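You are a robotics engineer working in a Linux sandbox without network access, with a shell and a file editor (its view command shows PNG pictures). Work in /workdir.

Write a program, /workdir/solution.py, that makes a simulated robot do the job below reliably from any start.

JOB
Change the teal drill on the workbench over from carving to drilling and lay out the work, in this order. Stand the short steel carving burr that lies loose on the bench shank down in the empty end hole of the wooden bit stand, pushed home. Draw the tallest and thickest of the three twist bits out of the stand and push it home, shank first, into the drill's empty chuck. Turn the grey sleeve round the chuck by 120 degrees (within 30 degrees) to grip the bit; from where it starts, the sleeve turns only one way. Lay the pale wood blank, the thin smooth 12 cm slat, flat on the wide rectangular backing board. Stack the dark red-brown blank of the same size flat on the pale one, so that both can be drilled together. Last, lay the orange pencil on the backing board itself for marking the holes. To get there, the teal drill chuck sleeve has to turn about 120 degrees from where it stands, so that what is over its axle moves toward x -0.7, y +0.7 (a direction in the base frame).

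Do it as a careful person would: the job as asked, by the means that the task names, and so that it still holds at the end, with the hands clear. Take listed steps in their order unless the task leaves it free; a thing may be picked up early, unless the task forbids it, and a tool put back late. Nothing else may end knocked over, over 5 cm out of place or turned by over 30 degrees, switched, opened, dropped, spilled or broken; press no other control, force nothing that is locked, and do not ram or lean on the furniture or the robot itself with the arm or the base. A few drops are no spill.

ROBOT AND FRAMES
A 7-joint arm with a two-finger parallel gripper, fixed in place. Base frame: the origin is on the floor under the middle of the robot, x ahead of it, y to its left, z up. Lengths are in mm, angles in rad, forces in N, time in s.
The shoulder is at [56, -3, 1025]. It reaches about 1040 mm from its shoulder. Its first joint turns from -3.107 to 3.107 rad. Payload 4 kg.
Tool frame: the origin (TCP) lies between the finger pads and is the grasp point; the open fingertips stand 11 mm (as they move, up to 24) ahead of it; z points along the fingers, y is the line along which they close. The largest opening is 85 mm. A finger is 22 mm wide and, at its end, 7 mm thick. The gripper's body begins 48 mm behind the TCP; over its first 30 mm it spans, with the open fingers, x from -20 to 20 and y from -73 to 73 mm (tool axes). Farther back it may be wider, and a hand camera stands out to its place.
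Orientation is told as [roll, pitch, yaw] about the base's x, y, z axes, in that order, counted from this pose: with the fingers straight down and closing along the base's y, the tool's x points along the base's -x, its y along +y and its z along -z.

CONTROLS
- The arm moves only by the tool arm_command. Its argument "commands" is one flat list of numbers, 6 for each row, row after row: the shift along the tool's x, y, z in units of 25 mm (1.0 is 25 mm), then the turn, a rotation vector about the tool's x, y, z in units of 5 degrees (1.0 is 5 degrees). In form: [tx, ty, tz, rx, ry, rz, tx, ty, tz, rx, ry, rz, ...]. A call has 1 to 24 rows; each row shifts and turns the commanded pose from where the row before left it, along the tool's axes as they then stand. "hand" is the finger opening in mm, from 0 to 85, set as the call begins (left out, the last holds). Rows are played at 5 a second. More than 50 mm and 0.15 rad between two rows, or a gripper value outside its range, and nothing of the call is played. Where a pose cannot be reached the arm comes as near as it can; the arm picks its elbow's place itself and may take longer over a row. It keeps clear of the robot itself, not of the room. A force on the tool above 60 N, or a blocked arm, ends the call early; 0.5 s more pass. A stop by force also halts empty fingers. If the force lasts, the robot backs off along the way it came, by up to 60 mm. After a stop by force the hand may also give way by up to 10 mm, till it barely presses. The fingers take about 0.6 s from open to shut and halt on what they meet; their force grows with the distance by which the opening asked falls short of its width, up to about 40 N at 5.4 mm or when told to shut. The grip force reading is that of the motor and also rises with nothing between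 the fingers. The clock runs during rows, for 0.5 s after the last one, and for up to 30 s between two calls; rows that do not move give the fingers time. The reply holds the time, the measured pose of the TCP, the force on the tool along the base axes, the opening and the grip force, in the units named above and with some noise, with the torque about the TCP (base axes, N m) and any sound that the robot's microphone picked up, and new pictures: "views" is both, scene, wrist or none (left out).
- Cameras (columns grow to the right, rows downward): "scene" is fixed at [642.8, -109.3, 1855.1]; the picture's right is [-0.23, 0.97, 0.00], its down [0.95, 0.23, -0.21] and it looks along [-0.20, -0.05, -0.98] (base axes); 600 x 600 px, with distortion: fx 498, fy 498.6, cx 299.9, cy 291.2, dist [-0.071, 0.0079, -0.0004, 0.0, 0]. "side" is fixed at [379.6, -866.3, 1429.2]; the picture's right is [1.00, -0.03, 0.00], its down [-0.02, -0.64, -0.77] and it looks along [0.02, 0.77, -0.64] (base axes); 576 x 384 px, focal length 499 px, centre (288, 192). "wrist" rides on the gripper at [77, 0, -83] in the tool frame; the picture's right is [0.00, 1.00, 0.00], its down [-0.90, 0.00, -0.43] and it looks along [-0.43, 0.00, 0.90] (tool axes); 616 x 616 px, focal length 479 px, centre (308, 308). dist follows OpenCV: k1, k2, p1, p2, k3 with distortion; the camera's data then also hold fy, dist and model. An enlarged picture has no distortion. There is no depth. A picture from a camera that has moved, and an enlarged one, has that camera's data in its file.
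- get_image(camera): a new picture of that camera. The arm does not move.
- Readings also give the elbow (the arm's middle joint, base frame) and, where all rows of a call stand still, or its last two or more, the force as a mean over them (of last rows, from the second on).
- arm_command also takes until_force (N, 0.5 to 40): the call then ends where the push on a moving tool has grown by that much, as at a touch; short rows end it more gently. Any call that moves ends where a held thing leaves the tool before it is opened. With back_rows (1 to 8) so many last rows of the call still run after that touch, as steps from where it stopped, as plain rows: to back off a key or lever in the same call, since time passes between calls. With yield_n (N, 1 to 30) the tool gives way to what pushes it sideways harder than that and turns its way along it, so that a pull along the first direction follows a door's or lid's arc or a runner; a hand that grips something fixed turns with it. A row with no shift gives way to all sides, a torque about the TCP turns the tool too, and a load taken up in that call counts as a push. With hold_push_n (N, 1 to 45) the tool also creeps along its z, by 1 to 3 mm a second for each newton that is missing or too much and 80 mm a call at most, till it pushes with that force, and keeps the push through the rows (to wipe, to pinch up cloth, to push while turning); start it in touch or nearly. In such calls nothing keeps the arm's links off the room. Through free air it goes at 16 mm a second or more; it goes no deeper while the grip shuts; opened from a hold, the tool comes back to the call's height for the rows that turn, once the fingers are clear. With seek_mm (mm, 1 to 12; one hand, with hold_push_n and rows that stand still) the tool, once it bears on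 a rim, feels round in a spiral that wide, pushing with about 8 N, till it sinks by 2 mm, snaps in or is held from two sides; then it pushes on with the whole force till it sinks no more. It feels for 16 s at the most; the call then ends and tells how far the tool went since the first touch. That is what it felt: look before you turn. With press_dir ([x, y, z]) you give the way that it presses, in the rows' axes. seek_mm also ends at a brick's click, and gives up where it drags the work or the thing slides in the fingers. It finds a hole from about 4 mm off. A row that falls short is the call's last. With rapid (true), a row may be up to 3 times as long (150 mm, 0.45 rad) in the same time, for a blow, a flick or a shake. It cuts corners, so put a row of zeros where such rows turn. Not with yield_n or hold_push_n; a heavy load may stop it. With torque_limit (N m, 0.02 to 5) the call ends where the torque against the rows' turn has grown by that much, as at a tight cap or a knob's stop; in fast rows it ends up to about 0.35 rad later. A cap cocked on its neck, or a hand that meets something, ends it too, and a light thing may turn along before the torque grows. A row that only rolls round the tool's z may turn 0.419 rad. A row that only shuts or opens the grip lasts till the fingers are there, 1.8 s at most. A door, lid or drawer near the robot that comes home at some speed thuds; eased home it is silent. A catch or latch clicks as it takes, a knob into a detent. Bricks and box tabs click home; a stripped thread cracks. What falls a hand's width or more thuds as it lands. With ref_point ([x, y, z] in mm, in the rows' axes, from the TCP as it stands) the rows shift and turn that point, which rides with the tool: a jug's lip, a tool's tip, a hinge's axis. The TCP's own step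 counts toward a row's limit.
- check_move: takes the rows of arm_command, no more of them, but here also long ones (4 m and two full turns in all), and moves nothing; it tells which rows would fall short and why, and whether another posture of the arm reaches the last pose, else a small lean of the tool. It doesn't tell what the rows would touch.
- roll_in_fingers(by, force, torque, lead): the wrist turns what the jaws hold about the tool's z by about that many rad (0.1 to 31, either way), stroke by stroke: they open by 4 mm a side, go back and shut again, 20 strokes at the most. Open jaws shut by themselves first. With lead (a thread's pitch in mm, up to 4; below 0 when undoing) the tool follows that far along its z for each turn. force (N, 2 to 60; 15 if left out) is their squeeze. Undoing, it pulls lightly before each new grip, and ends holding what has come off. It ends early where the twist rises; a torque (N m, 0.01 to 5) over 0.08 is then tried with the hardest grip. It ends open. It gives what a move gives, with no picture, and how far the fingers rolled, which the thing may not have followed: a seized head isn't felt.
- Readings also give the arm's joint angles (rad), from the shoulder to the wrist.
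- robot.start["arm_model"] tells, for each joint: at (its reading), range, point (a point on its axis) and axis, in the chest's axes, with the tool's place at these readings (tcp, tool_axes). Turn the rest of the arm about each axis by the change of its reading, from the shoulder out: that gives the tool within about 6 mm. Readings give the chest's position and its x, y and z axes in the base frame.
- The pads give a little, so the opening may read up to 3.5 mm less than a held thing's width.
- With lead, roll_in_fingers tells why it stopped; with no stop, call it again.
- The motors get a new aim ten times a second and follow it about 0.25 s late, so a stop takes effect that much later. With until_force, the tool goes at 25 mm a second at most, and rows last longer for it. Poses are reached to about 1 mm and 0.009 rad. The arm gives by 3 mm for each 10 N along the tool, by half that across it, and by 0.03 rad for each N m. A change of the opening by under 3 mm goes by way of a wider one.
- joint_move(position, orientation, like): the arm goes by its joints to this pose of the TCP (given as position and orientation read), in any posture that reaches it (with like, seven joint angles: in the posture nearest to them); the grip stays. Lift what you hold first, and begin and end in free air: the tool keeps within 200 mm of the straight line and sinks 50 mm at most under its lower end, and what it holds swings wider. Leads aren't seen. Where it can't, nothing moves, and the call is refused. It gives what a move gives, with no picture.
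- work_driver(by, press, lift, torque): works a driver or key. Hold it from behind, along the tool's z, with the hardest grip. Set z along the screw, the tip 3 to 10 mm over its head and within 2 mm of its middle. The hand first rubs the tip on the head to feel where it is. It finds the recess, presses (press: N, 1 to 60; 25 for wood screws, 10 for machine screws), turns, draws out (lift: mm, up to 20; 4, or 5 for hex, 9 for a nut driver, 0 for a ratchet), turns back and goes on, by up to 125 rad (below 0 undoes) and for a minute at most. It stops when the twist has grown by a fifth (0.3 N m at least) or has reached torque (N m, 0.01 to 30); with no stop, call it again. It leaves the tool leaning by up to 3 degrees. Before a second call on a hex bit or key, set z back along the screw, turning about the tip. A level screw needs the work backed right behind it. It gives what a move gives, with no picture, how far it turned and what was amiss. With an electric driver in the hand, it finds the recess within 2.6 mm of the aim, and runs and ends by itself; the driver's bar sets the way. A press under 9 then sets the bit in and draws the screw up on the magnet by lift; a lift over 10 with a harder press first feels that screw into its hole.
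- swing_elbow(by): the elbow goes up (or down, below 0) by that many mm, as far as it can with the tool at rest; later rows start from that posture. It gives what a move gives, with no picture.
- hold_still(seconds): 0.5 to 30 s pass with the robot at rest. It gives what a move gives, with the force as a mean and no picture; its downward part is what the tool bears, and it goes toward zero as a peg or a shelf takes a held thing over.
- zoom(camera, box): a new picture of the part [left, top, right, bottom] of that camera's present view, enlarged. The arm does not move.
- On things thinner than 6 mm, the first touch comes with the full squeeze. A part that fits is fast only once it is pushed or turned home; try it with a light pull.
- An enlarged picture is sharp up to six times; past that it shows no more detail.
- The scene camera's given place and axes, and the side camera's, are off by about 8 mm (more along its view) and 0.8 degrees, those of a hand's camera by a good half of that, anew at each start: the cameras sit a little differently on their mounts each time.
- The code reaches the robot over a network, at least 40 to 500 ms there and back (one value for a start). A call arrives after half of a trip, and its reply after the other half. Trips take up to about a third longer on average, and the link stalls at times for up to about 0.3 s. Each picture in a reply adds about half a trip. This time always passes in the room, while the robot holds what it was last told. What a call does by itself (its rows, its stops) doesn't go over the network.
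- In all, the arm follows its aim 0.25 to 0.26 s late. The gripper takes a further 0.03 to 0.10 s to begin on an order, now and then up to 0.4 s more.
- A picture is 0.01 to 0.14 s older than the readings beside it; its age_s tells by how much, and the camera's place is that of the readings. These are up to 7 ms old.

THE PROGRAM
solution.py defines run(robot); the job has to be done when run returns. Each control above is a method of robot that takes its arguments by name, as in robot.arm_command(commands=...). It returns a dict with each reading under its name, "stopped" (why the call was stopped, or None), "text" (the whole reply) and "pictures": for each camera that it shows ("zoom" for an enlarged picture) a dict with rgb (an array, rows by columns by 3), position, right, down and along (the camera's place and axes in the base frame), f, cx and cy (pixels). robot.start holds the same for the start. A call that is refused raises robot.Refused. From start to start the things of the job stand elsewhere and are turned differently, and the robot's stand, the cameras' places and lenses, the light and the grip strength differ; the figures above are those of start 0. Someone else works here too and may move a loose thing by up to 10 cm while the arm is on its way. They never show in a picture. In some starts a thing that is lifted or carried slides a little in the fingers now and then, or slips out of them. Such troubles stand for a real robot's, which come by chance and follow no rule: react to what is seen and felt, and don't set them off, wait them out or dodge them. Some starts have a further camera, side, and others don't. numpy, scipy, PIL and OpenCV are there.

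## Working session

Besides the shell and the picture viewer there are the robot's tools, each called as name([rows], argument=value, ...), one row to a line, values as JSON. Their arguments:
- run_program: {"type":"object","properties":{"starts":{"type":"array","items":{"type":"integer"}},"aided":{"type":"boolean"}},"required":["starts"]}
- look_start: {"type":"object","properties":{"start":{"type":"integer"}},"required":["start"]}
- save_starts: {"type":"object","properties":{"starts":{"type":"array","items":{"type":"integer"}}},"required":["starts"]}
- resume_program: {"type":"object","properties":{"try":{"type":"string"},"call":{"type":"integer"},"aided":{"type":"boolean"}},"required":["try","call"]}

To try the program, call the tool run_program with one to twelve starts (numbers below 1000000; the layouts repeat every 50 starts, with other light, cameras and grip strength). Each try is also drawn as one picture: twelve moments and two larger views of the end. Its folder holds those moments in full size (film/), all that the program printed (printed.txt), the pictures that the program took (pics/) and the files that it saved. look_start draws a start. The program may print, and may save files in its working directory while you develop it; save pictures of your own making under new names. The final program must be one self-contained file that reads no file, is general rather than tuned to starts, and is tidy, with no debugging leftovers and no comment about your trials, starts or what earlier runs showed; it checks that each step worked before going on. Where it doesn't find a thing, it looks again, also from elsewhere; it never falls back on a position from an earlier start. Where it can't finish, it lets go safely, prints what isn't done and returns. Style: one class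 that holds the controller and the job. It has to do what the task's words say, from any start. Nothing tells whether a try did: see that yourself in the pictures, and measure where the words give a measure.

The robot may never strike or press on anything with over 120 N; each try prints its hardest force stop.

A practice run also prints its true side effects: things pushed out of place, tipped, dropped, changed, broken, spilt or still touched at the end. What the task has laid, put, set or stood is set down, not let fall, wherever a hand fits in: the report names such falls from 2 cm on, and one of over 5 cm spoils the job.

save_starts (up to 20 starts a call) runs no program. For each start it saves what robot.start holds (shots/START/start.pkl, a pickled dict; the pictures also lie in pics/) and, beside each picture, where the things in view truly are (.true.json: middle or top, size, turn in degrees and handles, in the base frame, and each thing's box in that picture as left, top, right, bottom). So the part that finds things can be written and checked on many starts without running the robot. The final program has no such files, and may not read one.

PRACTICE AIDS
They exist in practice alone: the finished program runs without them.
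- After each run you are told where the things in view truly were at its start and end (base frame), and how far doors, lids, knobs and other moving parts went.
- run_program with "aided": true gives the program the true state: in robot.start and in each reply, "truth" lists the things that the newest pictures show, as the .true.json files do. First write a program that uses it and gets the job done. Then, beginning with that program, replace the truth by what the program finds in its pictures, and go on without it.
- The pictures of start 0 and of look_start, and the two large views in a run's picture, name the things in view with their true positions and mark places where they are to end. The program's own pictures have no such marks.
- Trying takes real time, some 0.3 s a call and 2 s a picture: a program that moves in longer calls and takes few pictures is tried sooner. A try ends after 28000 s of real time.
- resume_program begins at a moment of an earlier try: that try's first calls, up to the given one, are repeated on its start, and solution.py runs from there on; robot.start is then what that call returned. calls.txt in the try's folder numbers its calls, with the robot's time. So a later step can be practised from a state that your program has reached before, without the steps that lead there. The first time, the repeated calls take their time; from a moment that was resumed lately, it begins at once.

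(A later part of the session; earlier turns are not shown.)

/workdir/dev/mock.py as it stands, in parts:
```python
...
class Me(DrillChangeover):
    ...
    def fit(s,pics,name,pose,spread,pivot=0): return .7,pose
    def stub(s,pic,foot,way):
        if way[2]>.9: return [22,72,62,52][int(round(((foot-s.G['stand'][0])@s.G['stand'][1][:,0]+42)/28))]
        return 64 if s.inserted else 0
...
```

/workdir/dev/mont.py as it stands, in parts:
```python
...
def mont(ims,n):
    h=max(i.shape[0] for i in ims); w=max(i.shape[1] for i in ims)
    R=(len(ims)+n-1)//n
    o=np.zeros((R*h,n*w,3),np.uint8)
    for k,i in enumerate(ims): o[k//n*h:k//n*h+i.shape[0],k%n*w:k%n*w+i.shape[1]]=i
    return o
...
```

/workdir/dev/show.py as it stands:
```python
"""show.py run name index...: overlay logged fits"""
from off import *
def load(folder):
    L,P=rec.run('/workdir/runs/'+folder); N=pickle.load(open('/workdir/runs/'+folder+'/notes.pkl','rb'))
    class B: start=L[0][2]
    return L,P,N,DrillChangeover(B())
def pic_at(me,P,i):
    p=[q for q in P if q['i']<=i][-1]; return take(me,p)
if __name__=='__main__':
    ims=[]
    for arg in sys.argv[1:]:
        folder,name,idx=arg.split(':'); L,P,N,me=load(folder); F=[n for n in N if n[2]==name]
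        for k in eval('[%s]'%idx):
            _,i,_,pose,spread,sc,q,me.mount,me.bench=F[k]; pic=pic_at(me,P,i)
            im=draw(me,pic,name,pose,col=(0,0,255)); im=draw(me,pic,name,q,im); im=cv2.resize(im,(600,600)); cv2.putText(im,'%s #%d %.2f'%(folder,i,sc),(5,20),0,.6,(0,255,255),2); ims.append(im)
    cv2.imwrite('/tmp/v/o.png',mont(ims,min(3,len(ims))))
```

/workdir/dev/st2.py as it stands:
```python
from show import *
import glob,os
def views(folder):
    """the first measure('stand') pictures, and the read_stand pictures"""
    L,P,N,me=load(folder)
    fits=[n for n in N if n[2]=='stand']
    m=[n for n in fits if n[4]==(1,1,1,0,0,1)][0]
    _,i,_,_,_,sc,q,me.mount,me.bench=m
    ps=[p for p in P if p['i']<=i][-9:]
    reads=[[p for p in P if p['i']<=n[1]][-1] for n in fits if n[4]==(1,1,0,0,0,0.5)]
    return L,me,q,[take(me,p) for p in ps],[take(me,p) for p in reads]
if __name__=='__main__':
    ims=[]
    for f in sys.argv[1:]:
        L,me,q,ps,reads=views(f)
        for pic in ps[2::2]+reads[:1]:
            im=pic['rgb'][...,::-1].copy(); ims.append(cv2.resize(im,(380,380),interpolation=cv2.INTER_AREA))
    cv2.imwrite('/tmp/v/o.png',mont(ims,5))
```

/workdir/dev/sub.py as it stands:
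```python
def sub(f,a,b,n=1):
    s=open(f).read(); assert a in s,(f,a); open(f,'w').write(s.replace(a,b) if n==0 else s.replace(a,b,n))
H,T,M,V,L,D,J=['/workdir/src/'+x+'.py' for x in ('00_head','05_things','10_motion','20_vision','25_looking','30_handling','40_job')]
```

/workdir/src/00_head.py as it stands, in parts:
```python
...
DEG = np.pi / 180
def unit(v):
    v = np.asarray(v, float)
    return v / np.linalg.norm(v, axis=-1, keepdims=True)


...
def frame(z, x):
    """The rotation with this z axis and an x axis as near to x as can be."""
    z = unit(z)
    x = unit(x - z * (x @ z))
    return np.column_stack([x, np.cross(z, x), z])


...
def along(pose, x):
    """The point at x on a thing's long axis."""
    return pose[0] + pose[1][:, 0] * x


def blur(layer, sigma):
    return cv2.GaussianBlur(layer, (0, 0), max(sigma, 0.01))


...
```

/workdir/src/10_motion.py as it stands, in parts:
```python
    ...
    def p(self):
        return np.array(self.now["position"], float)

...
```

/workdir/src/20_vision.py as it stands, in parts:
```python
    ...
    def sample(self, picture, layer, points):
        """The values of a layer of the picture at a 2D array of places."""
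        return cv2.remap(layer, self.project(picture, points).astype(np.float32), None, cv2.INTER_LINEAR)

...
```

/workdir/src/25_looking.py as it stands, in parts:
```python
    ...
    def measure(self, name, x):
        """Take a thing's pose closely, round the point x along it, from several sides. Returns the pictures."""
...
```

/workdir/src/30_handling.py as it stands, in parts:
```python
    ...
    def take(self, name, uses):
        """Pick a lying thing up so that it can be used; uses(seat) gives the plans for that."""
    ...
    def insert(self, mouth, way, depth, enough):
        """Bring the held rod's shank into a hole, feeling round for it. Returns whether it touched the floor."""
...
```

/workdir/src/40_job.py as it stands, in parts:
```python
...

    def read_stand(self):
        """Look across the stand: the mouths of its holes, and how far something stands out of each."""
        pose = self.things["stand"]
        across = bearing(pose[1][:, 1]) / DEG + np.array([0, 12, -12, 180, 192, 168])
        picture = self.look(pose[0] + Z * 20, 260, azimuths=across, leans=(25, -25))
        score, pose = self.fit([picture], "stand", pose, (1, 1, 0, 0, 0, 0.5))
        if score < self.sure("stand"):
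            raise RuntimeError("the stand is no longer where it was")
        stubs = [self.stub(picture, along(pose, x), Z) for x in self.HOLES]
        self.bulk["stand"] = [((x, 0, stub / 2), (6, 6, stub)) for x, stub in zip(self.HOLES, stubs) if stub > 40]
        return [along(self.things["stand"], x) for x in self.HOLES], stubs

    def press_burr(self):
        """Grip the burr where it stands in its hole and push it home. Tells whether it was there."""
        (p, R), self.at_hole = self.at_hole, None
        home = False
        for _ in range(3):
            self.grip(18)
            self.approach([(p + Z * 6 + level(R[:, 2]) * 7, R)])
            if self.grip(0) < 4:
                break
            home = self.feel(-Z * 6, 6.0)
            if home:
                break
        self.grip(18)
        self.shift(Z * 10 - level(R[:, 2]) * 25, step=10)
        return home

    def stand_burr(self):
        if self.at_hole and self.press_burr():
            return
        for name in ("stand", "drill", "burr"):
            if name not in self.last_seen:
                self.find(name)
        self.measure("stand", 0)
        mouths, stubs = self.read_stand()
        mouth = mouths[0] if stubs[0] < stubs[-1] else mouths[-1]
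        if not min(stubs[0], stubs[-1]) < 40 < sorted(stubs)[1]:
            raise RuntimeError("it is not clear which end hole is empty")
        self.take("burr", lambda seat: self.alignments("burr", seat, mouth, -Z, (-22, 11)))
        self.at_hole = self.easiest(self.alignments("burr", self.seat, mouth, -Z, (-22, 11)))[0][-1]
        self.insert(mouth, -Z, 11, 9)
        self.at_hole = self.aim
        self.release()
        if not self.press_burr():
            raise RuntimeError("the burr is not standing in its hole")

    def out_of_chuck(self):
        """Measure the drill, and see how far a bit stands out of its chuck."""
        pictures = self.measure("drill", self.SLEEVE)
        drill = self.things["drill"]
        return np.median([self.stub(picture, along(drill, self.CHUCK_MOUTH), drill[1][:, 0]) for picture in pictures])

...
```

View /tmp/v/o.png

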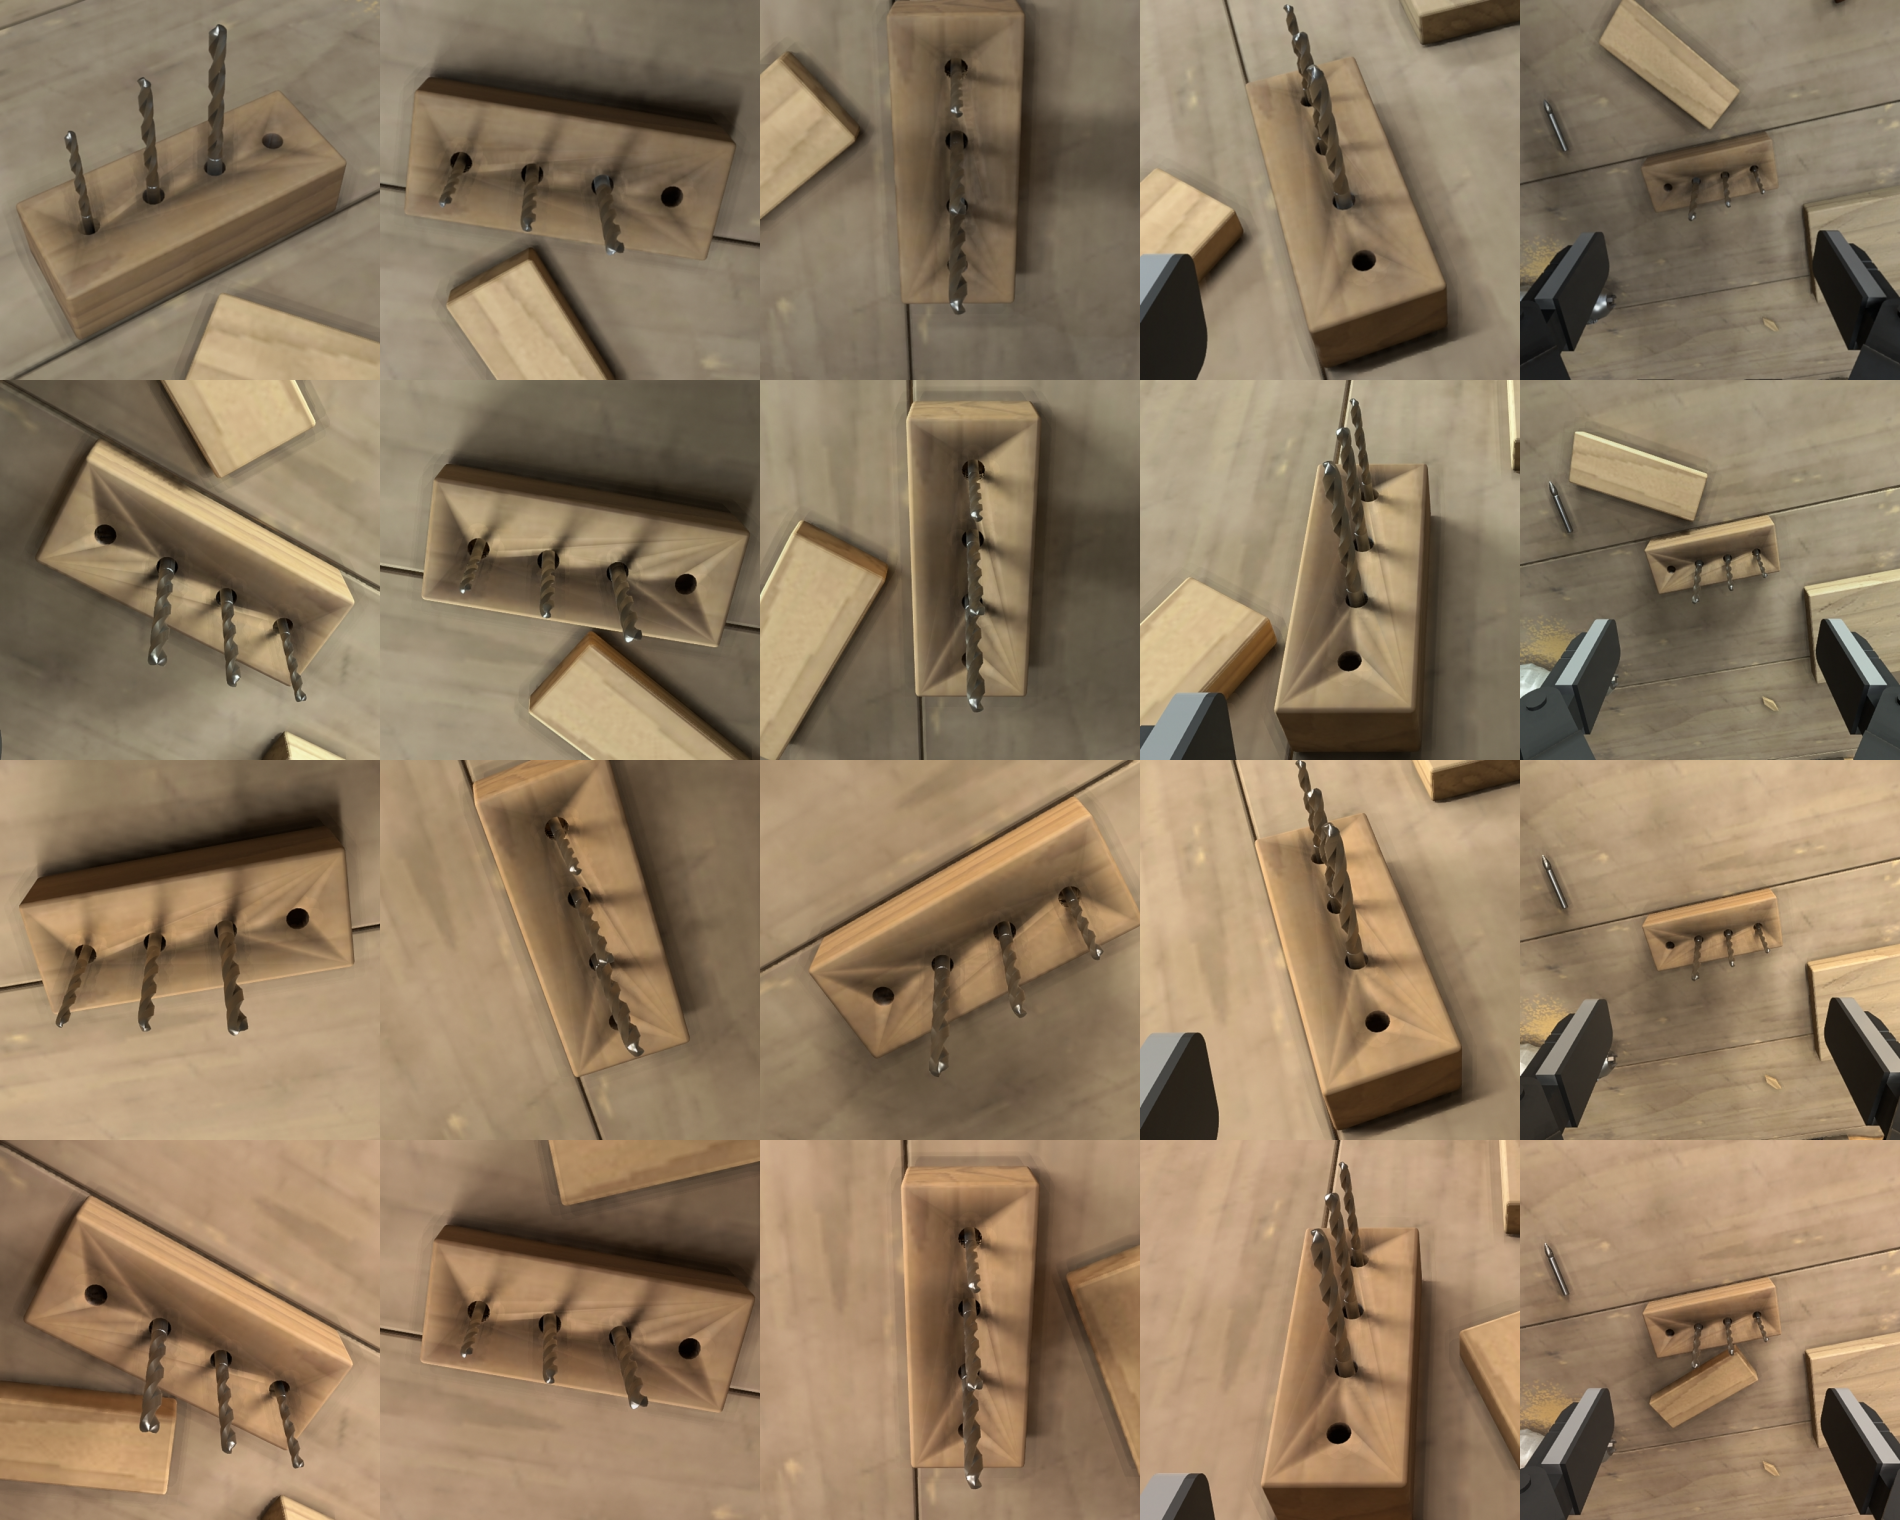

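```bash
cd /workdir/dev; cat > st3.py <<'E'
from st2 import *
def profile(me,pics,foot,way,sig,side_mm=5.5,norm=0.2):
    lengths=np.arange(0,90,0.5); axes=frame(way,X+Y+Z)
    ways=unit(np.array([[a*DEG,b*DEG,1] for a in range(-10,11,2) for b in range(-10,11,2)])@axes.T)
    lines=foot+lengths[:,None]*ways[:,None]; out=[]
    for pic in pics:
        eye=me.eye(pic)[0]; side=unit(np.cross(way,foot-eye)); s=pic['f']/np.linalg.norm(foot-eye)
        t=blur(pic['tone'],sig*s)
        l,m,r=(me.sample(pic,t,lines+side*y) for y in(-side_mm,0,side_mm))
        c=((m-l)*(m-r))@[1,4,4]; vis=me.sample(pic,pic['clear'],lines)
        out.append((np.clip(c/norm**2,0,1),vis))
    return lengths,np.array([o[0] for o in out]),np.array([o[1] for o in out])
if __name__=='__main__':
    data=[]
    for f in sorted(glob.glob('/workdir/runs/01[34]_*')):
        f=os.path.basename(f); L,me,q,ps,reads=views(f); data.append((f,me,q,ps,reads))
        line=f.ljust(12)
        for pics,sig,norm,th in ((ps[2::2],.8,.2,.6),(ps[2::2],.8,.15,.7),(ps[:1]+ps[1::2],.8,.2,.6),(ps,.8,.15,.65)):
            res=[]
            for x in me.HOLES:
                le,c,v=profile(me,pics,along(q,x),Z,sig,5.5,norm)
                g=np.cumsum(((c-th)*v).sum(0),axis=1); res.append(le[g.max(0).argmax()])
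            line+=' | '+' '.join('%3.0f'%r for r in res)
        print(line,flush=True)
E
OMP_NUM_THREADS=1 python3 st3.py
```

```text
013_start14  |  18  75  64  56 |  22  75  52  54 |  42  76  52  52 |  40  76  53  52
013_start17  |  18  74  63  54 |  16  74  31  54 |  40  74  62  54 |  39  70  62  54
013_start30  |  11  71  40  48 |  10  71  40  48 |  15  75  68  48 |  15  73  68  48
013_start39  |  13  70  62  54 |  13  72  62  54 |  14  71  61  54 |  14  70  61  54
013_start4   |  54  64  74   8 |  54  64  72   8 |  56  63  74  10 |  52  64  74   8
013_start7   |  16  74  49  56 |  16  69  49  56 |  32  74  59  58 |  20  74  52  56
014_start1   |  22  74  65  55 |  22  74  65  55 |  22  74  66  55 |  22  74  65  55
014_start2   |  23  76  34  38 |  24  76  34  38 |  24  76  55  31 |  24  76  33  32
014_start20  |  12  74  68  54 |  12  74  66  54 |  19  75  75  54 |  18  75  66  54
014_start22  |  13  74  68  52 |  13  74  68  52 |  39  74  70  53 |  33  74  68  52
014_start27  |  13  78  65  54 |  10  78  62  54 |  48  77  72  54 |  18  78  71  54
014_start31  |  22  71  64  54 |  13  71  30  54 |  35  74  63  54 |  24  75  64  54
014_start36  |  10  72  58  44 |  10  72  42  43 |  10  73  58  54 |  10  72  58  46
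014_start37  |  17  68  56  35 |  18  68  56  32 |  32  72  62  38 |  18  68  36  36
014_start57  |  50  74  60  53 |  17  68  44  53 |  18  68  62  31 |  18  68  61  53
014_start80  |  12  71  54  53 |  10  71  54  53 |  12  74  65  53 |  12  71  63  54
```

```bash
cd /workdir/dev; cat > st4.py <<'E'
from st2 import *
def feats(me,pic,foot,sg=0.35,sb=1.2):
    s=pic['f']/np.linalg.norm(foot-me.eye(pic)[0])
    t=blur(pic['tone'],sg*s)
    fine=t-blur(t,1.5*s)
    e=np.sqrt(blur((fine**2)@np.float32([1,4,4]),sb*s))
    return e
ims=[]
for f in sys.argv[1:]:
    L,me,q,ps,reads=views(f)
    for pic in ps[2::2]+reads[:1]:
        e=feats(me,pic,q[0]); im=cv2.applyColorMap(np.uint8(np.clip(e/0.15*255,0,255)),cv2.COLORMAP_JET); ims.append(cv2.resize(im,(300,300),interpolation=cv2.INTER_AREA))
cv2.imwrite('/tmp/v/o.png',mont(ims,5))
E
OMP_NUM_THREADS=1 python3 st4.py 014_start22 014_start37 014_start2 014_start57
```

```text
(no output)
```

View /tmp/v/o.png

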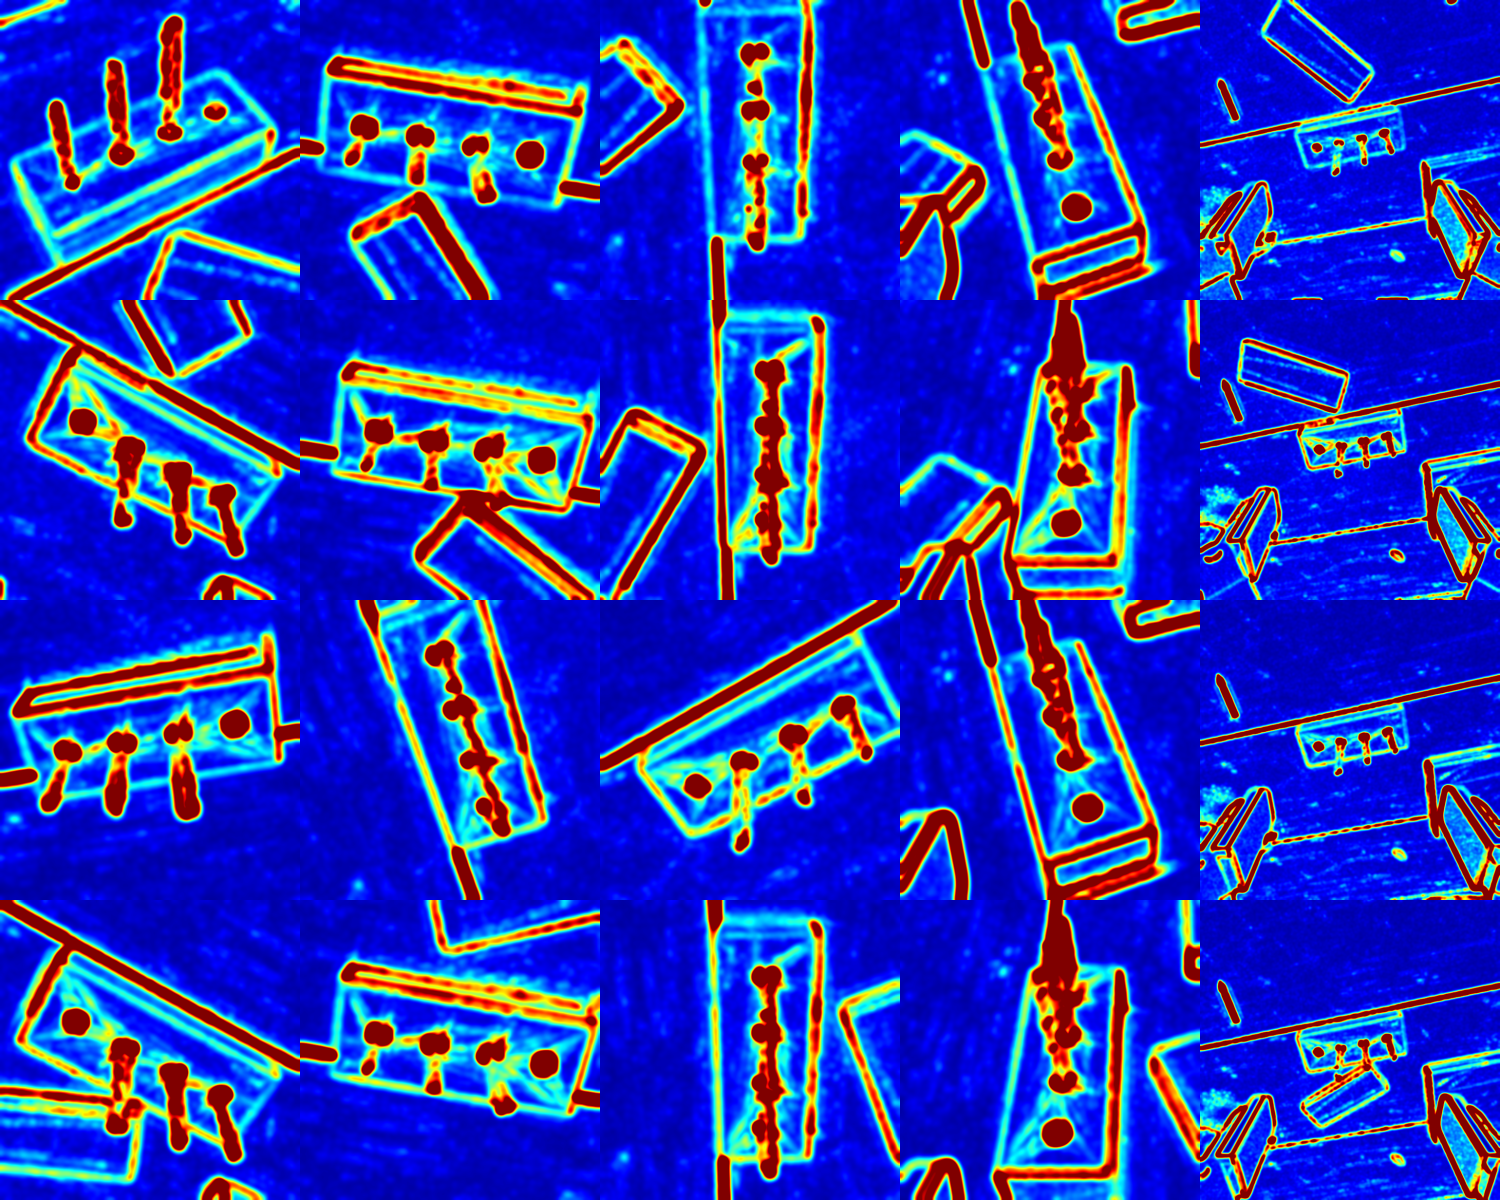

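```bash
cd /workdir/dev; cat > st5.py <<'E'
from st2 import *
def prof(me,pics,foot,way,sg=.35,sb=1.0,span=10):
    lengths=np.arange(0,90,0.5); axes=frame(way,X+Y+Z)
    ways=unit(np.array([[a*DEG,b*DEG,1] for a in np.linspace(-span,span,11) for b in np.linspace(-span,span,11)])@axes.T)
    lines=foot+lengths[:,None]*ways[:,None]; out=[]
    for pic in pics:
        s=pic['f']/np.linalg.norm(foot-me.eye(pic)[0]); t=blur(pic['tone'],sg*s); fine=t-blur(t,1.5*s)
        e=np.sqrt(blur((fine**2)@np.float32([1,4,4]),sb*s))
        v=me.sample(pic,e,lines); vis=me.sample(pic,pic['clear'],lines)>.99
        out.append(np.where(vis,v,np.inf))
    return lengths,np.array(out)
def dviews(folder):
    L,P,N,me=load(folder); res=[]
    for n in N:
        if n[2]=='drill' and n[4]==(1,1,1,0,0,1):
            _,i,_,_,_,sc,q,mount,bench=n; res.append((q,mount,bench,[take(me,p) for p in [p for p in P if p['i']<=i][-9:]]))
    return me,res
if __name__=='__main__':
    for f in sorted(glob.glob('/workdir/runs/01[34]_*')):
        f=os.path.basename(f); L,me,q,ps,reads=views(f)
        line=f.ljust(12)
        for pics,ths in ((ps[2::2],(.04,.055,.07)),(ps[:1]+ps[1::2],(.04,.055))):
            pr=[prof(me,pics,along(q,x),Z) for x in me.HOLES]
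            for th in ths:
                res=[le[np.cumsum(np.clip(c.min(0)/th-1,-1,1),axis=1).max(0).argmax()] for le,c in pr]
                line+=' | '+' '.join('%3.0f'%r for r in res)
        me,res=dviews(f); line+='  chuck'
        for q,me.mount,me.bench,ps in res:
            le,c=prof(me,ps[:1]+ps[1::2],along(q,90),q[1][:,0])
            line+=' |'+' '.join('%3.0f'%le[np.cumsum(np.clip(c.min(0)/th-1,-1,1),axis=1).max(0).argmax()] for th in(.04,.055))
        print(line,flush=True)
E
OMP_NUM_THREADS=1 python3 st5.py
```

```text
013_start14  |  21  76  70  59 |  19  75  66  56 |  17  74  66  56 |  21  73  67  57 |  18  74  68  53  chuck |  2   2 | 66  66
013_start17  |  20  77  68  56 |  16  74  66  56 |  14  74  66  55 |  18  77  68  56 |  16  74  64  55  chuck |  2   2 | 67  66
013_start30  |  24  73  66  56 |  12  72  65  56 |  12  72  64  55 |  23  76  66  57 |  12  75  62  56  chuck |  2   1 | 67  66
013_start39  |  14  77  68  56 |  12  71  67  56 |  12  70  34  54 |  12  78  68  56 |  12  70  68  56  chuck |  0   0 | 67  66
013_start4   |  56  66  73  12 |  54  65  74  11 |  54  62  73  10 |  56  65  72  14 |  55  63  74  10  chuck |  2   2 | 66  66
013_start7   |  90  73  67  56 |  17  74  66  56 |  12  74  66  55 |  18  70  67  56 |  14  69  64  56  chuck |  0   0 | 90  78
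014_start1   |  20  77  65  58 |  18  72  64  57 |  18  72  64  56 |  18  74  65  57 |  17  73  64  55  chuck |  2   1 | 66  66
014_start2   |  30  75  66  56 |  14  72  64  56 |  14  72  62  52 |  29  74  66  55 |  14  72  64  54  chuck |  2   2 | 67  66
014_start20  |  12  73  67  56 |  10  72  66  54 |  10  72  65  54 |  15  73  67  56 |  13  72  66  54  chuck |  1   0 | 68  67
014_start22  |  11  74  63  56 |  10  74  62  54 |   7  73  62  54 |  10  76  64  55 |   8  72  62  53  chuck |  2   0 |  2   0 |  2   0 | 68  66
014_start27  |  16  76  66  52 |  12  73  66  44 |  12  72  65  55 |  15  76  66  57 |  14  73  66  55  chuck |  2   1 | 68  68
014_start31  |  18  74  67  58 |  16  74  66  56 |  14  74  66  56 |  19  77  67  59 |  16  74  66  59  chuck |  2   2 | 67  66
014_start36  |  14  74  69  58 |  13  73  64  56 |  10  72  64  56 |  14  74  66  57 |  11  74  64  56  chuck |  2   1 | 67  67
014_start37  |  32  74  70  86 |  17  75  67  58 |  15  74  66  56 |  30  74  70  59 |  18  72  67  54  chuck |  2   2 | 66  65
014_start57  |  22  74  70  84 |  15  73  69  56 |  14  72  66  55 |  22  74  70  58 |  18  73  66  58  chuck |  2   2 | 90  90
014_start80  |  17  74  66  56 |  12  74  62  56 |  11  66  61  26 |  18  74  66  56 |  12  72  64  55  chuck |  2   0 | 66  66
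```

```bash
cd /workdir/dev; cat > st6.py <<'E'
from st5 import *
def both(me,pics,foot,way,span):
    lengths=np.arange(0,90,0.5); axes=frame(way,X+Y+Z)
    ways=unit(np.array([[a*DEG,b*DEG,1] for a in np.linspace(-span,span,9) for b in np.linspace(-span,span,9)])@axes.T)
    lines=foot+lengths[:,None]*ways[:,None]; ro=[]; ri=[]; med=[]
    for pic in pics:
        eye=me.eye(pic)[0]; s=pic['f']/np.linalg.norm(foot-eye); t=blur(pic['tone'],.35*s); fine=t-blur(t,1.5*s)
        e=np.sqrt(blur((fine**2)@np.float32([1,4,4]),s)); med.append(np.median(e))
        vis=me.sample(pic,pic['clear'],lines)>.99
        ro.append(np.where(vis,me.sample(pic,e,lines),np.inf))
        side=unit(np.cross(way,foot-eye)); t=blur(pic['tone'],.8*s)
        l,m,r=(me.sample(pic,t,lines+side*y) for y in(-5.5,0,5.5))
        ri.append(np.where(vis,np.clip(((m-l)*(m-r))@[1,4,4]/.04,0,1),np.nan))
    return lengths,np.array(ro),np.array(ri),np.median(med)
def L1(le,g): return le[np.cumsum(g,axis=1).max(0).argmax()]
def opts(le,ro,ri,med):
    a=np.clip(ro.min(0)/.055-1,-1,1); b=np.nan_to_num(np.nanmean(ri,0))-.6
    return [L1(le,a),L1(le,a+b),L1(le,np.minimum(a,.5)+b)]
for f in sorted(glob.glob('/workdir/runs/01[34]_*')):
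    f=os.path.basename(f); L,me,q,ps,reads=views(f)
    pics=ps[:1]+ps[1::2]; pr=[both(me,pics,along(q,x),Z,5) for x in me.HOLES]; R=np.array([opts(*p) for p in pr]).T
    line=f.ljust(12)+'%.3f'%pr[0][3]+''.join(' | '+' '.join('%3.0f'%r for r in res) for res in R)
    me,res=dviews(f); line+='  chuck'
    for q,me.mount,me.bench,ps in res[-2:]:
        line+=' |'+' '.join('%3.0f'%v for v in opts(*both(me,ps[:1]+ps[1::2],along(q,90),q[1][:,0],5)))
    print(line,flush=True)
E
OMP_NUM_THREADS=1 python3 st6.py 2>/dev/null
```

```text
013_start14 0.015 |  14  72  68  54 |  16  76  68  53 |  14  74  68  54  chuck |  2   0   0 | 64  64  64
013_start17 0.016 |  15  76  65  56 |  16  75  65  56 |  16  74  64  55  chuck |  1   0   0 | 66  65  65
013_start30 0.015 |  12  72  64  56 |  12  72  64  54 |  12  74  64  54  chuck |  1   0   0 | 66  65  64
013_start39 0.016 |  12  70  70  56 |  12  66  70  56 |  12  76  66  55  chuck |  0   0   0 | 66  65  65
013_start4  0.014 |  54  64  72   9 |  54  64  74   9 |  54  64  74   9  chuck |  2   0   0 | 65  64  64
013_start7  0.014 |  13  68  64  57 |  14  73  64  57 |  14  74  63  57  chuck |  0   0   0 | 66  65  64
014_start1  0.015 |  17  72  64  54 |  17  74  66  54 |  18  74  67  56  chuck |  1   0   0 | 64  64  64
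014_start2  0.015 |  14  76  66  56 |  13  75  65  54 |  20  75  64  54  chuck |  2   2   2 | 65  64  64
014_start20 0.015 |  12  70  62  54 |  13  75  66  56 |  14  75  66  56  chuck |  0   0   0 | 66  65  65
014_start22 0.017 |   8  72  62  52 |   9  74  64  54 |   9  75  64  54  chuck |  0   0   0 | 66  65  65
014_start27 0.015 |  13  72  67  55 |  12  76  68  55 |  14  76  68  56  chuck |  1   0   0 | 66  65  65
014_start31 0.016 |  14  74  66  58 |  14  75  65  56 |  16  77  65  56  chuck |  2   1   1 | 66  65  65
014_start36 0.016 |  10  72  64  57 |  10  74  66  56 |  10  74  64  56  chuck |  1   1   1 | 66  65  65
014_start37 0.018 |  14  74  69  54 |  16  74  68  53 |  16  74  68  55  chuck |  2   2   2 | 64  64  63
014_start57 0.016 |  15  72  68  57 |  16  74  66  54 |  15  74  62  54  chuck |  2   1   1 | 66  64  64
014_start80 0.015 |  11  73  65  55 |  11  74  64  54 |  12  74  64  54  chuck |  0   0   0 | 64  64  64
```

```bash
cd /workdir/dev; cat > /tmp/p.py <<'E'
from sub import *
s=open(V).read(); i=s.index('    def stub(')
s=s[:i]+'''    def stub(self, pictures, foot, way):
        """How far a thin rod stands out from a place, about along a direction.

        It reaches as far as all pictures show fine detail there, and most a stripe unlike its sides.
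        """
        lengths = np.arange(0, 90, 0.5)
        leans = [[a * DEG, b * DEG, 1] for a, b in product(np.linspace(-5, 5, 9), repeat=2)]
        lines = foot + lengths[:, None] * unit(leans @ frame(way, X + Y + Z).T)[:, None]
        rough, stripe, views = np.inf, 0, 1e-6
        for picture in pictures:
            sight = foot - self.eye(picture)[0]
            mm, side = picture["f"] / np.linalg.norm(sight), unit(np.cross(way, sight))
            fine, soft, coarse = (blur(picture["tone"], sigma * mm) for sigma in (0.35, 0.8, 1.55))
            detail = np.sqrt(blur((fine - coarse) ** 2 @ np.float32([1, 4, 4]), mm))
            left, middle, right = (self.sample(picture, soft, lines + side * y) for y in (-5.5, 0, 5.5))
            seen = self.sample(picture, picture["clear"], lines) > 0.99
            rough = np.minimum(rough, np.where(seen, self.sample(picture, detail, lines), np.inf))
            stripe += seen * np.clip(((middle - left) * (middle - right)) @ [1, 4, 4] / 0.2 ** 2, 0, 1)
            views += seen
        gain = np.cumsum(np.minimum(rough / 0.055, 1.5) + stripe / views - 1.6, axis=1)
        return lengths[gain.max(0).argmax()]
'''
open(V,'w').write(s)
s=open(J).read(); i=s.index('    def read_stand('); j=s.index('    def press_burr(')
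s=s[:i]+'''    def read_stand(self):
        """Measure the stand: the mouths of its holes, and how far something stands out of each."""
        pictures = self.measure("stand", 0)
        mouths = [along(self.things["stand"], x) for x in self.HOLES]
        stubs = [self.stub(pictures, mouth, Z) for mouth in mouths]
        self.bulk["stand"] = [((x, 0, stub / 2), (6, 6, stub)) for x, stub in zip(self.HOLES, stubs) if stub > 22]
        return mouths, stubs

'''+s[j:]
open(J,'w').write(s)
sub(J,'''        self.measure("stand", 0)
        mouths, stubs = self.read_stand()
        mouth =''','''        mouths, stubs = self.read_stand()
        mouth =''')
sub(J,'''        return np.median([self.stub(picture, along(drill, self.CHUCK_MOUTH), drill[1][:, 0]) for picture in pictures])''',
'''        return self.stub(pictures, along(drill, self.CHUCK_MOUTH), drill[1][:, 0])''')
E
python3 -c "import sys;sys.path.insert(0,'.');exec(open('/tmp/p.py').read())"
cat > st7.py <<'E'
from st5 import *
for f in sorted(glob.glob('/workdir/runs/01[34]_*')):
    f=os.path.basename(f); L,me,q,ps,reads=views(f)
    line=f.ljust(12)+' '.join('%3.0f'%me.stub(ps[:1]+ps[1::2],along(q,x),Z) for x in me.HOLES)
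    me,res=dviews(f); line+='  chuck'
    for q,me.mount,me.bench,ps in res[-2:]: line+=' %3.0f'%me.stub(ps[:1]+ps[1::2],along(q,90),q[1][:,0])
    print(line,flush=True)
E
OMP_NUM_THREADS=1 python3 st7.py; cd ..; grep -hE "^(SETB)" runs/01[34]_*/diag.txt | sort | uniq -c; grep -E "^LOAD" runs/01[34]_*/diag.txt | grep -E "burr|bit" | cut -c6-170
```

```text
013_start14  14  74  68  54  chuck   0  64
013_start17  16  74  64  55  chuck   0  65
013_start30  12  74  64  55  chuck   0  64
013_start39  12  76  66  55  chuck   0  65
013_start4   54  64  74   9  chuck   0  64
013_start7   14  74  63  58  chuck   0  64
014_start1   18  74  67  56  chuck   0  64
014_start2   20  75  64  54  chuck   2  64
014_start20  14  75  66  56  chuck   0  65
014_start22   9  75  64  54  chuck   0  65
014_start27  14  76  68  56  chuck   0  65
014_start31  16  77  65  56  chuck   1  65
014_start36  10  74  64  56  chuck   1  65
014_start37  16  74  68  50  chuck   2  63
014_start57  15  74  62  54  chuck   1  64
014_start80  12  74  64  54  chuck   0  64
      1 SETBACK chuck_bit something is in the hand's way
      1 SETBACK chuck_bit the arm cannot reach it
     14 SETBACK lay_pale the pale blank is no longer where it was
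      3 SETBACK lay_pencil the pencil is no longer where it was
      1 SETBACK lay_pencil the pencil slipped out of the fingers
      9 SETBACK stack_dark the dark blank is no longer where it was
      1 SETBACK stand_burr it is not clear which end hole is empty
013_start14/diag.txt:LOAD burr was [0.1 0.4 0.3] (#75) 
013_start14/diag.txt:LOAD bit was [-0.5 -0.4  1.4] (#136) NOW [-3.7 -0.4 -2.6] (#136)
013_start17/diag.txt:LOAD burr was [-1.2  0.3  0. ] (#72) 
013_start17/diag.txt:LOAD bit was [-0.5 -0.2  0.8] (#139) 
013_start30/diag.txt:LOAD burr was [-0.9 -0.1  0.1] (#71) 
013_start30/diag.txt:LOAD bit was [ 0.3 -0.2 -0.1] (#132) 
013_start39/diag.txt:LOAD burr was [-0.7 -0.1  0.2] (#75) 
013_start39/diag.txt:LOAD bit was [ 0.5 -0.3  0.4] (#138) 
013_start4/diag.txt:LOAD burr was [-2.2 -0.2  0.3] (#75) 
013_start4/diag.txt:LOAD bit was [-0.3  0.1 -1.1] (#142) 
013_start7/diag.txt:LOAD burr was [-2.2  0.3 -0.1] (#73) 
013_start7/diag.txt:LOAD bit was [-0.6  0.   0.1] (#138) 
014_start1/diag.txt:LOAD burr was [-0.6 -0.2  0. ] (#74) NOW [ 1.2 -0.4 -0.2] (#74)
014_start1/diag.txt:LOAD bit was [0.7 0.2 0.3] (#139) NOW [-0.6 -0.  -0.1] (#139)
014_start2/diag.txt:LOAD burr was [ 0.4  0.2 -0.2] (#73) NOW [ 1.2 -0.2 -0.5] (#73)
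014_start2/diag.txt:LOAD bit was [ 0.9 -0.   0.6] (#134) NOW [-0.8 -0.6  0.4] (#134)
014_start20/diag.txt:LOAD burr was [-0.3 -0.  -0.5] (#70) NOW [ 1.8  0.5 -0.8] (#70)
014_start20/diag.txt:LOAD bit was [ 0.2 -0.4  0.1] (#135) NOW [-0.7 -0.8 -0.3] (#135)
014_start22/diag.txt:LOAD burr was [-1.7 -0.1 -0.2] (#73) NOW [ 1.9 -0.1 -0.3] (#73)
014_start22/diag.txt:LOAD bit was [ 0.3 -0.5  1.7] (#361) NOW [-0.9 -0.5  0.2] (#361)
014_start27/diag.txt:LOAD burr was [-0.9  0.2  0.3] (#71) NOW [ 0.2 -0.1  0.1] (#71)
014_start27/diag.txt:LOAD bit was [ 0.6 -0.5  0.5] (#141) NOW [-1.4 -0.5  0.5] (#141)
014_start31/diag.txt:LOAD burr was [0.  0.2 0. ] (#77) NOW [ 1.6  0.3 -0. ] (#77)
014_start31/diag.txt:LOAD bit was [-0.1 -0.2 -0.4] (#144) NOW [-0.8 -0.1 -0.7] (#144)
014_start36/diag.txt:LOAD burr was [-1.5  0.2 -0.1] (#77) NOW [ 1.3 -0.3 -0.3] (#77)
014_start36/diag.txt:LOAD bit was [ 0.8 -0.3 -0.1] (#143) NOW [-0.9 -0.4 -0.2] (#143)
014_start37/diag.txt:LOAD burr was [-1.2 -0.2  0.5] (#116) NOW [ 1.4 -1.3  0.3] (#116)
014_start37/diag.txt:LOAD bit was [-0.1  0.5 -0.8] (#181) NOW [-1.6  0.4 -0.6] (#181)
014_start57/diag.txt:LOAD burr was [ 0.2  0.4 -0.2] (#77) NOW [ 1.1 -0.4 -0.7] (#77)
014_start57/diag.txt:LOAD bit was [0.1 0.1 0. ] (#144) NOW [-1.8 -0.3 -0.3] (#144)
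014_start80/diag.txt:LOAD burr was [ 0.4 -0.6 -0.6] (#72) NOW [ 0.7  0.1 -0.8] (#72)
014_start80/diag.txt:LOAD bit was [ 1.1  0.1 -1. ] (#135) NOW [-2.4 -0.2 -1.3] (#135)
```

```bash
cd /workdir; grep -E "^(SETB)" runs/014_*/diag.txt | sort | uniq -c; echo; grep -E "^(SETB)" runs/013_*/diag.txt | sort | uniq -c; echo; grep -E "fit (burr|shank) 1 \((3|0.7|6), 0.5" runs/014_*/diag.txt | cut -c10-150
```

```text
      1 runs/014_start22/diag.txt:SETBACK chuck_bit something is in the hand's way
      1 runs/014_start22/diag.txt:SETBACK chuck_bit the arm cannot reach it
      1 runs/014_start36/diag.txt:SETBACK stack_dark the dark blank is no longer where it was
      1 runs/014_start37/diag.txt:SETBACK stand_burr it is not clear which end hole is empty
      1 runs/014_start80/diag.txt:SETBACK lay_pencil the pencil is no longer where it was

      2 runs/013_start14/diag.txt:SETBACK lay_pale the pale blank is no longer where it was
      1 runs/013_start14/diag.txt:SETBACK lay_pencil the pencil is no longer where it was
      2 runs/013_start17/diag.txt:SETBACK stack_dark the dark blank is no longer where it was
      2 runs/013_start30/diag.txt:SETBACK lay_pale the pale blank is no longer where it was
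      1 runs/013_start30/diag.txt:SETBACK lay_pencil the pencil is no longer where it was
      1 runs/013_start30/diag.txt:SETBACK lay_pencil the pencil slipped out of the fingers
      4 runs/013_start30/diag.txt:SETBACK stack_dark the dark blank is no longer where it was
      3 runs/013_start39/diag.txt:SETBACK lay_pale the pale blank is no longer where it was
      1 runs/013_start39/diag.txt:SETBACK stack_dark the dark blank is no longer where it was
      3 runs/013_start4/diag.txt:SETBACK lay_pale the pale blank is no longer where it was
      1 runs/013_start4/diag.txt:SETBACK stack_dark the dark blank is no longer where it was
      4 runs/013_start7/diag.txt:SETBACK lay_pale the pale blank is no longer where it was

start1/diag.txt:  fit burr 1 (3, 0.5, 0.5, 0, 1, 0.5) 0.72 moved [ 1.8 -0.2 -0.2] [ 0.  -0.5 -0.1]
start1/diag.txt:  fit burr 1 (6, 0.5, 3, 0, 7, 0.5) 0.77 moved [-0.  -0.2 -2.2] [ 0.   1.3 -0.1]
start1/diag.txt:  fit shank 1 (0.7, 0.5, 0.5, 0, 4, 0.5) 0.80 moved [-1.3 -0.2 -0.4] [ 0.  -1.1  0.1]
start1/diag.txt:  fit shank 1 (6, 0.5, 4, 0, 7, 0.5) 0.80 moved [-1.9 -0.2 -1.5] [ 0.  -0.8  0.1]
start2/diag.txt:  fit burr 1 (3, 0.5, 0.5, 0, 1, 0.5) 0.63 moved [ 0.8 -0.5 -0.2] [0.  0.1 0.3]
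start2/diag.txt:  fit burr 1 (6, 0.5, 3, 0, 7, 0.5) 0.69 moved [-3.3 -0.6 -4.1] [0.  2.5 0.1]
start2/diag.txt:  fit shank 1 (0.7, 0.5, 0.5, 0, 4, 0.5) 0.74 moved [-1.7 -0.6 -0.2] [-0.  -0.9  0.2]
start2/diag.txt:  fit shank 1 (6, 0.5, 4, 0, 7, 0.5) 0.75 moved [-2.7 -0.6 -1.7] [-0.  -0.4  0.1]
start20/diag.txt:  fit burr 1 (3, 0.5, 0.5, 0, 1, 0.5) 0.73 moved [ 2.1  0.5 -0.2] [ 0.  -0.5 -0.1]
start20/diag.txt:  fit burr 1 (6, 0.5, 3, 0, 7, 0.5) 0.74 moved [ 0.5  0.5 -1.9] [-0.   0.3 -0.1]
start20/diag.txt:  fit shank 1 (0.7, 0.5, 0.5, 0, 4, 0.5) 0.75 moved [-0.9 -0.5 -0.5] [ 0.  -1.   0.1]
start20/diag.txt:  fit shank 1 (6, 0.5, 4, 0, 7, 0.5) 0.75 moved [-1.8 -0.5 -1.8] [-0.  -0.5  0.1]
start22/diag.txt:  fit burr 1 (3, 0.5, 0.5, 0, 1, 0.5) 0.73 moved [ 3.6  0.1 -0.2] [-0.   0.2  0.1]
start22/diag.txt:  fit burr 1 (6, 0.5, 3, 0, 7, 0.5) 0.74 moved [ 1.4  0.  -2.3] [0.  1.5 0.1]
start22/diag.txt:  fit shank 1 (0.7, 0.5, 0.5, 0, 4, 0.5) 0.65 moved [-1.2  0.  -1.5] [ 0.  -3.   0.2]
start22/diag.txt:  fit shank 1 (6, 0.5, 4, 0, 7, 0.5) 0.66 moved [-2.2  0.  -3. ] [-0.  -2.5  0.2]
start27/diag.txt:  fit burr 1 (3, 0.5, 0.5, 0, 1, 0.5) 0.75 moved [ 1.1 -0.2 -0.1] [-0.  -0.5  0.1]
start27/diag.txt:  fit burr 1 (6, 0.5, 3, 0, 7, 0.5) 0.77 moved [-0.5 -0.2 -2.1] [-0.   0.3  0.1]
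start27/diag.txt:  fit shank 1 (0.7, 0.5, 0.5, 0, 4, 0.5) 0.71 moved [-1.9  0.  -0. ] [-0.  -0.8  0.1]
start27/diag.txt:  fit shank 1 (6, 0.5, 4, 0, 7, 0.5) 0.71 moved [-2.6  0.  -1.1] [ 0.  -0.5  0.2]
start31/diag.txt:  fit burr 1 (3, 0.5, 0.5, 0, 1, 0.5) 0.59 moved [ 1.5  0.2 -0. ] [-0.  -0.   0.4]
start31/diag.txt:  fit burr 1 (6, 0.5, 3, 0, 7, 0.5) 0.59 moved [ 1.1  0.2 -0.4] [-0.   0.3  0.4]
start31/diag.txt:  fit shank 1 (0.7, 0.5, 0.5, 0, 4, 0.5) 0.76 moved [-0.8  0.1 -0.3] [ 0.  -0.8  0.1]
start31/diag.txt:  fit shank 1 (6, 0.5, 4, 0, 7, 0.5) 0.76 moved [-1.4  0.2 -1.3] [-0.  -0.4  0.1]
start36/diag.txt:  fit burr 1 (3, 0.5, 0.5, 0, 1, 0.5) 0.67 moved [ 2.7 -0.5 -0.2] [ 0.  -0.5 -0.1]
start36/diag.txt:  fit burr 1 (6, 0.5, 3, 0, 7, 0.5) 0.69 moved [ 1.5 -0.4 -1.7] [-0.   1.  -0.2]
start36/diag.txt:  fit shank 1 (0.7, 0.5, 0.5, 0, 4, 0.5) 0.71 moved [-1.7 -0.  -0. ] [-0.  -0.6  0. ]
start36/diag.txt:  fit shank 1 (6, 0.5, 4, 0, 7, 0.5) 0.71 moved [-2.6 -0.1 -1.4] [ 0. -0. -0.]
start37/diag.txt:  fit burr 1 (3, 0.5, 0.5, 0, 1, 0.5) 0.64 moved [ 2.6 -1.1 -0.1] [-0.   0.2 -0.1]
start37/diag.txt:  fit burr 1 (6, 0.5, 3, 0, 7, 0.5) 0.66 moved [ 0.8 -1.1 -1.8] [ 0.   1.3 -0.2]
start37/diag.txt:  fit shank 1 (0.7, 0.5, 0.5, 0, 4, 0.5) 0.66 moved [-1.5 -0.2  0.1] [-0.  -0.3  0.2]
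start37/diag.txt:  fit shank 1 (6, 0.5, 4, 0, 7, 0.5) 0.68 moved [-2.6 -0.2 -1.4] [-0.   0.   0.2]
start57/diag.txt:  fit burr 1 (3, 0.5, 0.5, 0, 1, 0.5) 0.60 moved [ 0.9 -0.7 -0.5] [-0.  -2.3 -0. ]
start57/diag.txt:  fit burr 1 (6, 0.5, 3, 0, 7, 0.5) 0.61 moved [-0.7 -0.8 -1.8] [-0.  -1.9 -0.1]
start57/diag.txt:  fit shank 1 (0.7, 0.5, 0.5, 0, 4, 0.5) 0.69 moved [-1.9 -0.3 -0.3] [-0.  -1.1  0.2]
start57/diag.txt:  fit shank 1 (6, 0.5, 4, 0, 7, 0.5) 0.70 moved [-3.  -0.3 -2. ] [ 0.  -0.7  0.1]
start80/diag.txt:  fit burr 1 (3, 0.5, 0.5, 0, 1, 0.5) 0.63 moved [ 0.3  0.6 -0.2] [ 0.  -0.7  0.1]
start80/diag.txt:  fit burr 1 (6, 0.5, 3, 0, 7, 0.5) 0.68 moved [-3.   0.7 -3.2] [0.  0.6 0.2]
start80/diag.txt:  fit shank 1 (0.7, 0.5, 0.5, 0, 4, 0.5) 0.58 moved [ 1.5 -0.3  1.9] [0.  3.9 0.1]
start80/diag.txt:  fit shank 1 (6, 0.5, 4, 0, 7, 0.5) 0.71 moved [-3.5 -0.3 -0.2] [ 0.  -0.1  0.1]
```

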